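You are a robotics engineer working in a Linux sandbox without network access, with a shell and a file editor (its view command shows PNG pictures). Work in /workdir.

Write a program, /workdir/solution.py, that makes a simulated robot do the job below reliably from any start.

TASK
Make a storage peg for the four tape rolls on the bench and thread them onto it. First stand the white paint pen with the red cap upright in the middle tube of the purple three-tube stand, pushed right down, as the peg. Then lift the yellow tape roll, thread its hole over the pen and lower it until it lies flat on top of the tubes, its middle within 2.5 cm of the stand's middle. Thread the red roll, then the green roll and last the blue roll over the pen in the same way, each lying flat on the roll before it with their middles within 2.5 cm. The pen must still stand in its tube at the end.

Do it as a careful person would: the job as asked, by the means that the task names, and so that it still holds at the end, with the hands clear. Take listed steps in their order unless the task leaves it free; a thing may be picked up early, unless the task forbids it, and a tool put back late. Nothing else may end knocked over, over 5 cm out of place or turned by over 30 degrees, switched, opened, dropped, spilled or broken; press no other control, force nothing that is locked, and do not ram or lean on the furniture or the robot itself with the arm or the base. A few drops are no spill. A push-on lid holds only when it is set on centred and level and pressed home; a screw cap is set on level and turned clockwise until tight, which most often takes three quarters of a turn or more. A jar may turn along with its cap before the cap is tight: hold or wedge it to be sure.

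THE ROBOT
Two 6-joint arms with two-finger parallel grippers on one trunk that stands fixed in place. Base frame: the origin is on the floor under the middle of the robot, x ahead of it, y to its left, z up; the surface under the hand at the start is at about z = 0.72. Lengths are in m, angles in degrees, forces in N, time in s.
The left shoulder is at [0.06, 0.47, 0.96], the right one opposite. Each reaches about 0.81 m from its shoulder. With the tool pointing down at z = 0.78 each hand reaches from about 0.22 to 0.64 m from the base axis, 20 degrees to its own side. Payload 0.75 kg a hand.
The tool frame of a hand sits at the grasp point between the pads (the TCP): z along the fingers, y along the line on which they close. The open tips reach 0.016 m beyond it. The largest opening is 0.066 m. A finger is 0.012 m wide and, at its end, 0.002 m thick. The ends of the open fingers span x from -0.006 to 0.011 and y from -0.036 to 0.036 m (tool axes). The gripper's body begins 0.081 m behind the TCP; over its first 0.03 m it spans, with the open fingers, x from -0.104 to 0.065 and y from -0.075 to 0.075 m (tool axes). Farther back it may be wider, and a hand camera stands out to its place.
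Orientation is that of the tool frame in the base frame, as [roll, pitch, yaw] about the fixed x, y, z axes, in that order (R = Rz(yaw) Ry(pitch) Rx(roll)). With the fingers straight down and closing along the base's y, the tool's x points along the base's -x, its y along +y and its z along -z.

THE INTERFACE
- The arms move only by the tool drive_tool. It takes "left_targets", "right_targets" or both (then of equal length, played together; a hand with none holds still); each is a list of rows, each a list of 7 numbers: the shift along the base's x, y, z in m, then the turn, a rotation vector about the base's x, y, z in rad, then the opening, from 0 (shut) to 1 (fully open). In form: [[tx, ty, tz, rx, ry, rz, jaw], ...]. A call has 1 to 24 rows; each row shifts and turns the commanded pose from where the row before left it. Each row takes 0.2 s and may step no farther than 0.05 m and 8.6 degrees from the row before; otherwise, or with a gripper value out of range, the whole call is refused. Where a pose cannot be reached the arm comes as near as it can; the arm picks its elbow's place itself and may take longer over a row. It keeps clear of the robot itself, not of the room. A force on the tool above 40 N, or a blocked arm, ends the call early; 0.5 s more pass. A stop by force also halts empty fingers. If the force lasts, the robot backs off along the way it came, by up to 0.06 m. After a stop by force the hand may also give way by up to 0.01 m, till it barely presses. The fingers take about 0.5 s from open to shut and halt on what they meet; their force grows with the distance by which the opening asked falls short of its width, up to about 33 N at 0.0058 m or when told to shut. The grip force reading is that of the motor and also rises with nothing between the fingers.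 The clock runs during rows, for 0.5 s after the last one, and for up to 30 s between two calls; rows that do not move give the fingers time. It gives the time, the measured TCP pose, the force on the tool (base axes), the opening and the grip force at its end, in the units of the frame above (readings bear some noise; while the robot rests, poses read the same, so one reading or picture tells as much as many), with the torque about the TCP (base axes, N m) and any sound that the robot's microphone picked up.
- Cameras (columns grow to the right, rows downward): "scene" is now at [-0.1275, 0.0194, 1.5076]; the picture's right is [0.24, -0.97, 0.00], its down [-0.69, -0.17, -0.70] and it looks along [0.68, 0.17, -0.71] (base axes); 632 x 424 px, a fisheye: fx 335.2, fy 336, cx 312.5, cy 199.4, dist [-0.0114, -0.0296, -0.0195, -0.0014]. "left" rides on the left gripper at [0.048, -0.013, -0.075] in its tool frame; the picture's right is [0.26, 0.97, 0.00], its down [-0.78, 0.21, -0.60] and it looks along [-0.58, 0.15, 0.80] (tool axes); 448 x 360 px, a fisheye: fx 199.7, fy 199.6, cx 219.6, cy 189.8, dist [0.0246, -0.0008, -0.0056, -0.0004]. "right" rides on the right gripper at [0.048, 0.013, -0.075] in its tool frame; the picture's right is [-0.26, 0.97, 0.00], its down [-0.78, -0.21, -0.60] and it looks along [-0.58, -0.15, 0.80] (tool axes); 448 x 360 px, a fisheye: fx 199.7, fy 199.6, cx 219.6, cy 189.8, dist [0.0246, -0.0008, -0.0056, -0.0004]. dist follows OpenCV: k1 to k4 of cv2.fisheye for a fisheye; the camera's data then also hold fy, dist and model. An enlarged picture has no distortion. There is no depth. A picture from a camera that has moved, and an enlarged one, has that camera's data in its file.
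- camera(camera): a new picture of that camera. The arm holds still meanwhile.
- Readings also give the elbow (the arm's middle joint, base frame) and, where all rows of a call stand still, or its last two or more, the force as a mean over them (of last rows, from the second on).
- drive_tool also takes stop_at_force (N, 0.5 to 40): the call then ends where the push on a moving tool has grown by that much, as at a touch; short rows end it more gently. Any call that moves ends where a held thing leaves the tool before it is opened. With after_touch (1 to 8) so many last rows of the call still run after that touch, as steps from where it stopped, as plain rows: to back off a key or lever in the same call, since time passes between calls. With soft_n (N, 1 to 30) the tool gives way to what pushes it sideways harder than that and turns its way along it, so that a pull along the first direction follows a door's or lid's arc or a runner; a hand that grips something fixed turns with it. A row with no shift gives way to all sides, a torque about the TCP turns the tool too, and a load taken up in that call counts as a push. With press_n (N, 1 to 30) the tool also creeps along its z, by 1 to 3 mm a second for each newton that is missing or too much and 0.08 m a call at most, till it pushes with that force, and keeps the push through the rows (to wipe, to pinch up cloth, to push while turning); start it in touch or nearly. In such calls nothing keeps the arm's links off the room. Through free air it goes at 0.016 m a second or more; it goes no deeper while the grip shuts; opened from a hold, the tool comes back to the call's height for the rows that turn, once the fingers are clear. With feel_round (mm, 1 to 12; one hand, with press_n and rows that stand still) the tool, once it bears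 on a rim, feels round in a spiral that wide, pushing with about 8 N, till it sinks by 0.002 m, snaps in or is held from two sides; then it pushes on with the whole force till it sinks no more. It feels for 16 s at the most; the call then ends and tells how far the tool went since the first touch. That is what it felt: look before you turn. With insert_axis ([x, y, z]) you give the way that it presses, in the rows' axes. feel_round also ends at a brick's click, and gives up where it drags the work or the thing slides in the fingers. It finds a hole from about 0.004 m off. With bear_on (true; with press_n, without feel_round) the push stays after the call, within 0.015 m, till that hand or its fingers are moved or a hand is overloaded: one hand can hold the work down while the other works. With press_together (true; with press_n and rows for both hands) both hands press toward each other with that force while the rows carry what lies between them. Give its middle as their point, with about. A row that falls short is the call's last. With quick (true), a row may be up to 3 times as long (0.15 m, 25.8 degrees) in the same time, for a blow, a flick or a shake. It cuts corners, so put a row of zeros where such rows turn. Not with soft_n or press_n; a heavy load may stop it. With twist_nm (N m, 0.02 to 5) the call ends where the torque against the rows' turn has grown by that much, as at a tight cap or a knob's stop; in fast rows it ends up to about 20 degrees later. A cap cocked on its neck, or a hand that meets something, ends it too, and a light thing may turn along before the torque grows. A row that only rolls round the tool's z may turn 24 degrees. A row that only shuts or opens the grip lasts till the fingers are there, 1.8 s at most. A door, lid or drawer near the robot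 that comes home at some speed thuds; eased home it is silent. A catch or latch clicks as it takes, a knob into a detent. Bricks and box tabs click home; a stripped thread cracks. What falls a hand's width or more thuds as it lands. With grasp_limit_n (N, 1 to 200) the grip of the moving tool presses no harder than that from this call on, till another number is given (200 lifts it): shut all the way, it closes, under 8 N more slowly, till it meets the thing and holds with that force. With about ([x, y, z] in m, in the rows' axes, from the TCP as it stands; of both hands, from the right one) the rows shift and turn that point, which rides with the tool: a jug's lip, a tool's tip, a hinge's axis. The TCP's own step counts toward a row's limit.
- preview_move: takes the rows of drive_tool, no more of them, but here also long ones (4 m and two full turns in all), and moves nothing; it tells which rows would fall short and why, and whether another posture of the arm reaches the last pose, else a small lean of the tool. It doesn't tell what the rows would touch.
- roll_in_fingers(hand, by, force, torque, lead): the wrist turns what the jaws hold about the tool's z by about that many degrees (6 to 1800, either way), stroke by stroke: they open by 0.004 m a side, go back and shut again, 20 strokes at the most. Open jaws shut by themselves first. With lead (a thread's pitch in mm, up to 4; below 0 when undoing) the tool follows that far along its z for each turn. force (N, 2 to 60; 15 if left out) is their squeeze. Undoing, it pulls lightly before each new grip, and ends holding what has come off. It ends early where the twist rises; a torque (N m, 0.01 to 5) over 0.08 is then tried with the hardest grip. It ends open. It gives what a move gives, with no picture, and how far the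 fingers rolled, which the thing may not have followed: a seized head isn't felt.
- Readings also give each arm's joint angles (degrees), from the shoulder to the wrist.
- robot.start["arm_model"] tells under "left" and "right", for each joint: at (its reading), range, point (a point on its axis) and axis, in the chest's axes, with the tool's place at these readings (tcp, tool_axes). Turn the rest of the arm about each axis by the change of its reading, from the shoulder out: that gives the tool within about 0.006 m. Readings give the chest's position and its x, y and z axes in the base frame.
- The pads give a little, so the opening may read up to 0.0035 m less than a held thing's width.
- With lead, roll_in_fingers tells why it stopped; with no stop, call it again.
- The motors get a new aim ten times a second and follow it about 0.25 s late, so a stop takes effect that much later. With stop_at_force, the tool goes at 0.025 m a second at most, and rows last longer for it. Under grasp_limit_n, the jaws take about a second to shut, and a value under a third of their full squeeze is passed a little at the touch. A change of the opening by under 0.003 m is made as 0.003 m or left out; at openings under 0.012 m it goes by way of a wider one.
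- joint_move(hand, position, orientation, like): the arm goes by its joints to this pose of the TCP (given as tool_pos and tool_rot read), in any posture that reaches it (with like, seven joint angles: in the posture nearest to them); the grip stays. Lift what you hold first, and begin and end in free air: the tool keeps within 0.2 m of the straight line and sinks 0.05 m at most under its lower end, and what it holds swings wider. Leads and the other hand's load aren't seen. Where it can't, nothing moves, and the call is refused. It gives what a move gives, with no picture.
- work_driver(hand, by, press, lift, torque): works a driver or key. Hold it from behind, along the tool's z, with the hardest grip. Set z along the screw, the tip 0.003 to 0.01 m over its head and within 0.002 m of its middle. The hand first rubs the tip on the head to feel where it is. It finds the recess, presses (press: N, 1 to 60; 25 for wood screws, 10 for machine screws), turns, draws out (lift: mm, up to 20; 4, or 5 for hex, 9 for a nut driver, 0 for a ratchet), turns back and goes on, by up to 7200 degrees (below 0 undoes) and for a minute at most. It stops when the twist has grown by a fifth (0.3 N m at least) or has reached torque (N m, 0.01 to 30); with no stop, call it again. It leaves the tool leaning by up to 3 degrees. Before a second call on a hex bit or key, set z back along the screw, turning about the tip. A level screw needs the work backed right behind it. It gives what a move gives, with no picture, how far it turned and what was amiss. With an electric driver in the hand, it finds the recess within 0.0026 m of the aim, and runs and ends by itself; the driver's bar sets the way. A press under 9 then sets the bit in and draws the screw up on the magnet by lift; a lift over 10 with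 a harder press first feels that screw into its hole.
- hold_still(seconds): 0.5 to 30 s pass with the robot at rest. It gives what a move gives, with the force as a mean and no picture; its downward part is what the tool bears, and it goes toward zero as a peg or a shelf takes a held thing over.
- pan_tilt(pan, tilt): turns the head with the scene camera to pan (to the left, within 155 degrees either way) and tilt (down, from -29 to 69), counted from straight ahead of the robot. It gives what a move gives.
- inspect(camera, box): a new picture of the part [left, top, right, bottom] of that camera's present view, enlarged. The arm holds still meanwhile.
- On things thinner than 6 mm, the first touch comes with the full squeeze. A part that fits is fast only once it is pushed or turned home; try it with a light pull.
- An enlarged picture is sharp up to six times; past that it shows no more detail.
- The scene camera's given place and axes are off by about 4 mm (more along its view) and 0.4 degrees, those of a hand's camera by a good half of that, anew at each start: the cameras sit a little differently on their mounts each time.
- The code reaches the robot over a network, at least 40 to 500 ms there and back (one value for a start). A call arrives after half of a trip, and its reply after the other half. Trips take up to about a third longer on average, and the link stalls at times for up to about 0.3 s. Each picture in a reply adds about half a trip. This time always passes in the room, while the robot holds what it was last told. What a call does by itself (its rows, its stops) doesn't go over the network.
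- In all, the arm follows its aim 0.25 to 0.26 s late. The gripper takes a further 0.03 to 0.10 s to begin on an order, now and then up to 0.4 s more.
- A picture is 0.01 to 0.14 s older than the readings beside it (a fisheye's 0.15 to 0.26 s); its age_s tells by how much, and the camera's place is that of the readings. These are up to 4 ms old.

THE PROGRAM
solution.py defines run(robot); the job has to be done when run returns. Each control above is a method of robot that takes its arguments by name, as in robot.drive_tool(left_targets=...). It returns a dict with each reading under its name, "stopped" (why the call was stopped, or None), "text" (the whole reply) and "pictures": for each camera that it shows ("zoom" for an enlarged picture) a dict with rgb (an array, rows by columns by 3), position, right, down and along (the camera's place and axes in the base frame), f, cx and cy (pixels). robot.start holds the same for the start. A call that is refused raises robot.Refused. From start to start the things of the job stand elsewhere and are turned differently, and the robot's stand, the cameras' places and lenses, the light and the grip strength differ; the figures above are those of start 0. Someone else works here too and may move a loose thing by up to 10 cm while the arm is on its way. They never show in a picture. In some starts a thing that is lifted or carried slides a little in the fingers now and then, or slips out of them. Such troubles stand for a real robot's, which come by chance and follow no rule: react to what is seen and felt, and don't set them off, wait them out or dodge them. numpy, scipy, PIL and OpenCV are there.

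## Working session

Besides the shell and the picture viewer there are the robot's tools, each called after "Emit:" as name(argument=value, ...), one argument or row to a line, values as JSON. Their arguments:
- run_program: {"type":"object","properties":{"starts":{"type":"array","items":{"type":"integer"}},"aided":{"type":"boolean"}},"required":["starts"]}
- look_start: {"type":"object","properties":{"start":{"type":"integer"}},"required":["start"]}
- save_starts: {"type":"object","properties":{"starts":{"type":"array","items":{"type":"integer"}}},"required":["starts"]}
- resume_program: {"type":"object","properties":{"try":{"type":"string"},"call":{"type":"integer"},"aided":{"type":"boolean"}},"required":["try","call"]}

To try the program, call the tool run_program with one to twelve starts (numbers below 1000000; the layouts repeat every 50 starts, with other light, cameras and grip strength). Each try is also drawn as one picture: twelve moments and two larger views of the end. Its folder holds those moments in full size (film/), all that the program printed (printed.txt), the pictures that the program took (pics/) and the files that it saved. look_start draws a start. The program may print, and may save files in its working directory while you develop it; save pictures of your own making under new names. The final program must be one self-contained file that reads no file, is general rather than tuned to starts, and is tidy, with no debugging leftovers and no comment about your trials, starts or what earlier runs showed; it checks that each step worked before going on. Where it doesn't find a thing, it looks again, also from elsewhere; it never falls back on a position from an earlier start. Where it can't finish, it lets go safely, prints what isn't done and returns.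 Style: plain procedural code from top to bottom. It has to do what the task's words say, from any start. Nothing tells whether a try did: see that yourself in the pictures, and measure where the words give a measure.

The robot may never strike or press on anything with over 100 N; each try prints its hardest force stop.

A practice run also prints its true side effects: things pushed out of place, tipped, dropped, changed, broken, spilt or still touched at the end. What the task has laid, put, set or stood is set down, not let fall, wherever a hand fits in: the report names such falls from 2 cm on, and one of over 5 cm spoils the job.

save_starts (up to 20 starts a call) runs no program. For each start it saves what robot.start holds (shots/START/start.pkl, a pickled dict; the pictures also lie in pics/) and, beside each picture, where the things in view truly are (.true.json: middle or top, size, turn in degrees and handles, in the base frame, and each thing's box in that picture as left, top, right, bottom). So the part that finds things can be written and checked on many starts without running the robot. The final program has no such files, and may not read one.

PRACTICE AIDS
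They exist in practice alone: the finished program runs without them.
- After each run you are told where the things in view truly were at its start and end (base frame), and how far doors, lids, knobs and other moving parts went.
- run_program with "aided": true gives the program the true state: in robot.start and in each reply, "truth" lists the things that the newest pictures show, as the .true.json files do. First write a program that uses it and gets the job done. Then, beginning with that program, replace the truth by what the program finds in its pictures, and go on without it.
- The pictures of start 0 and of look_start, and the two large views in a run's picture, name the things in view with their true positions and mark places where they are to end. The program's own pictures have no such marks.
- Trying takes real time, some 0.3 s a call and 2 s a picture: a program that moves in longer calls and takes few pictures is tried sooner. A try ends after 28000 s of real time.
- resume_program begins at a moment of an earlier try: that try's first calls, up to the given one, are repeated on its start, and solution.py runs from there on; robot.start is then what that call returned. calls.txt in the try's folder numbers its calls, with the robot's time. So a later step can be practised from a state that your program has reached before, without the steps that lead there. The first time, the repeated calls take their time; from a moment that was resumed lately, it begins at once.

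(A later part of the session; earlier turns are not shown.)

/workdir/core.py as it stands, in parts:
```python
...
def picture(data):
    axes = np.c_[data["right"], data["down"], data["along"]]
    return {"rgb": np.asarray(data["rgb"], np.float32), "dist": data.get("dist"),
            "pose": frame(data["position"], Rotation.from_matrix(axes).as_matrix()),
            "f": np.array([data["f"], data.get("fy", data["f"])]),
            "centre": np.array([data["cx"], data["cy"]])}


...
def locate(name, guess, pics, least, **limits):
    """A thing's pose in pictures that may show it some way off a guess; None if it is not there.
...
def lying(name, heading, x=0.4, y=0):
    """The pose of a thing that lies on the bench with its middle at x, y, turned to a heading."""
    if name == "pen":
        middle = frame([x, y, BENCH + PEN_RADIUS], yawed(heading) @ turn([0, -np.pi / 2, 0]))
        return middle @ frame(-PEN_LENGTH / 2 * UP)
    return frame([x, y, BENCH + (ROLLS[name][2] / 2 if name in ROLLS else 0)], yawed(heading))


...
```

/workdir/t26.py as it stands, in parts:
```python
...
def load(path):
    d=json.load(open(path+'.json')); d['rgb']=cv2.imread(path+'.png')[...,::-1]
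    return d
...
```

View /workdir/m.png

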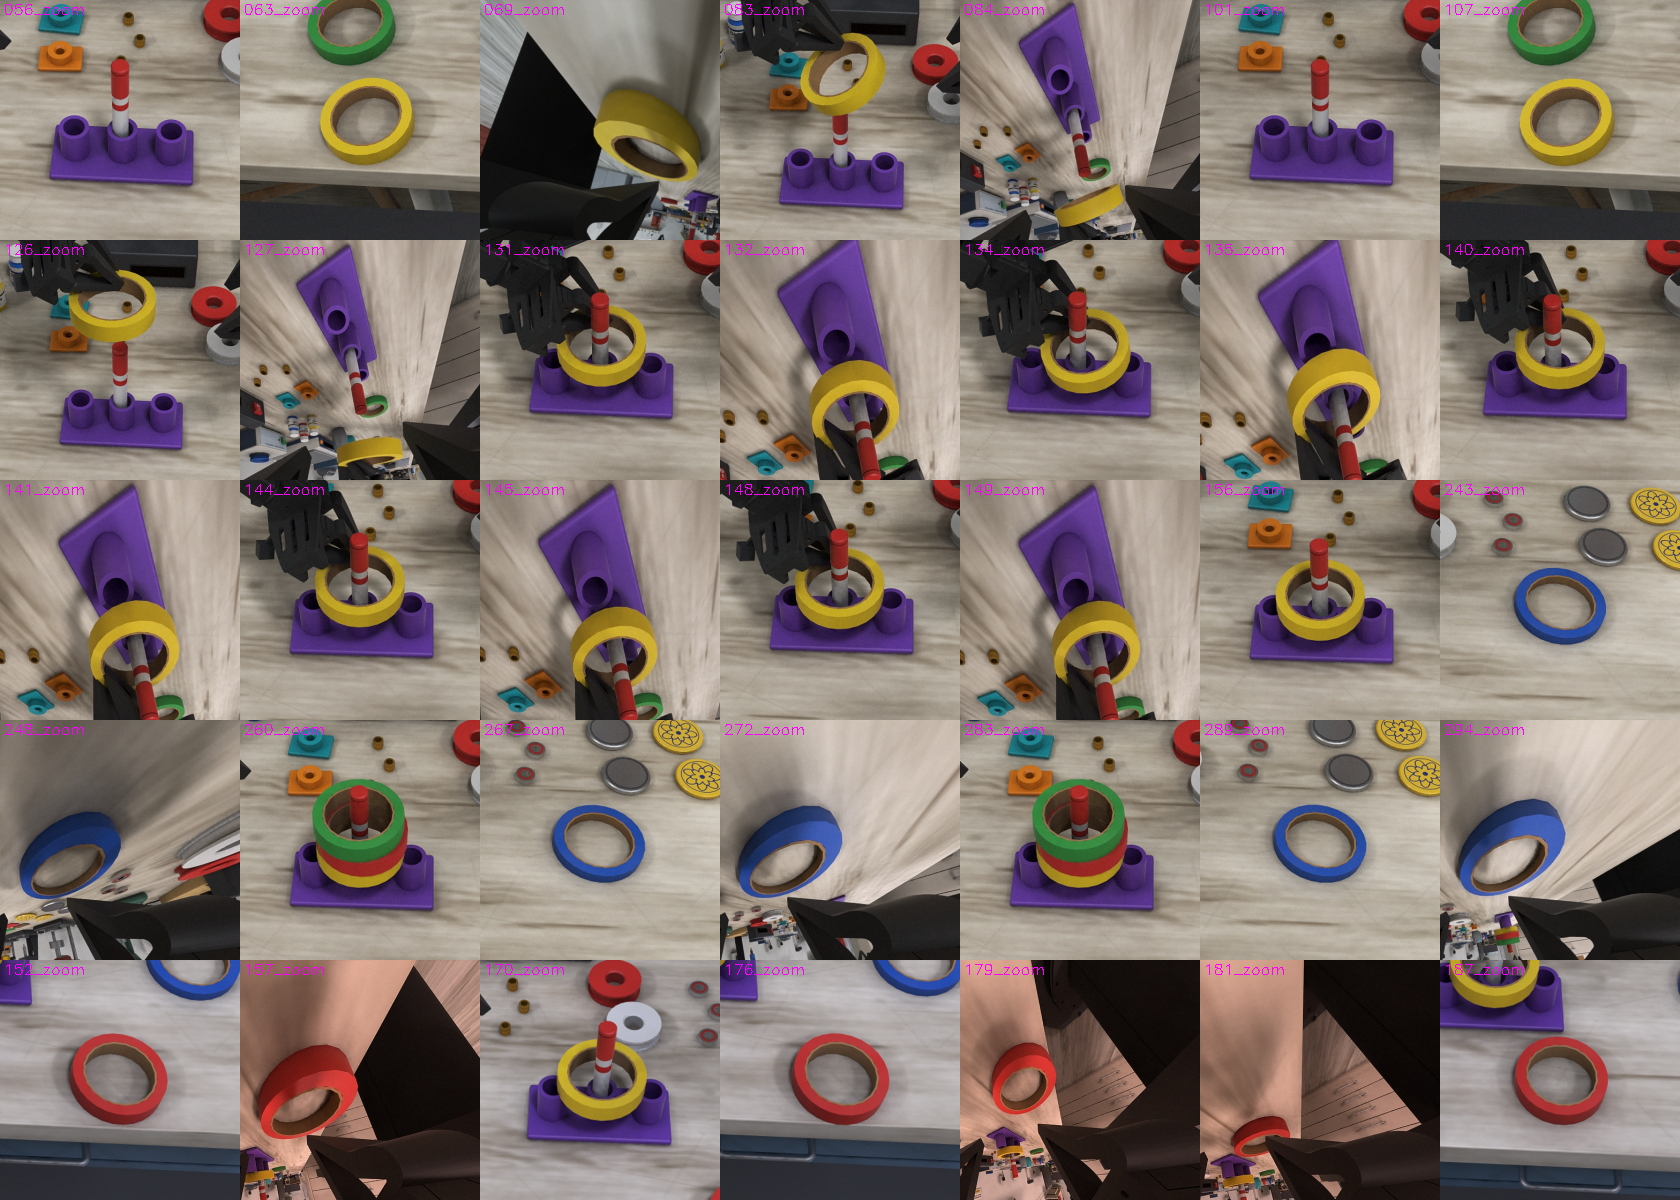

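```bash
cd /workdir && python3 - <<'EOF'
import json,glob,cv2,numpy as np
from core import *
np.set_printoptions(precision=1,suppress=True)
pose=lying('stand',0,0.426,0.035)
for n in (10-2,56,101,126,131,134,140,144,148,156,198,237):
    f=f'runs/044_start44/pics/{n:03d}_zoom'
    d=json.load(open(f+'.json')); d['rgb']=cv2.imread(f+'.png')[...,::-1]
    p=locate('stand',pose,[picture(d)],0.25,tilt=0.003)
    if p is not None: pose=p
    print(n,None if p is None else p[:3,3]*1000)
EOF
for s in 40 41 42 43 44 45 46 47 48 49; do cmp solution.py runs/044_start$s/solution.py; done; cmp solution.py core.py && echo same
```

```text
8 [429.1  36.8 724. ]
56 [429.4  37.3 724. ]
101 [429.8  37.4 723.6]
126 [428.9  37.2 724.6]
131 [429.7  37.3 723.7]
134 [429.1  39.5 723.7]
140 [426.8  47.1 724.1]
144 [426.9  47.  724.1]
148 [427.  47. 724.]
156 [426.7  47.  724.3]
198 [426.8  47.  724.3]
237 [426.8  47.  724.3]
same
```

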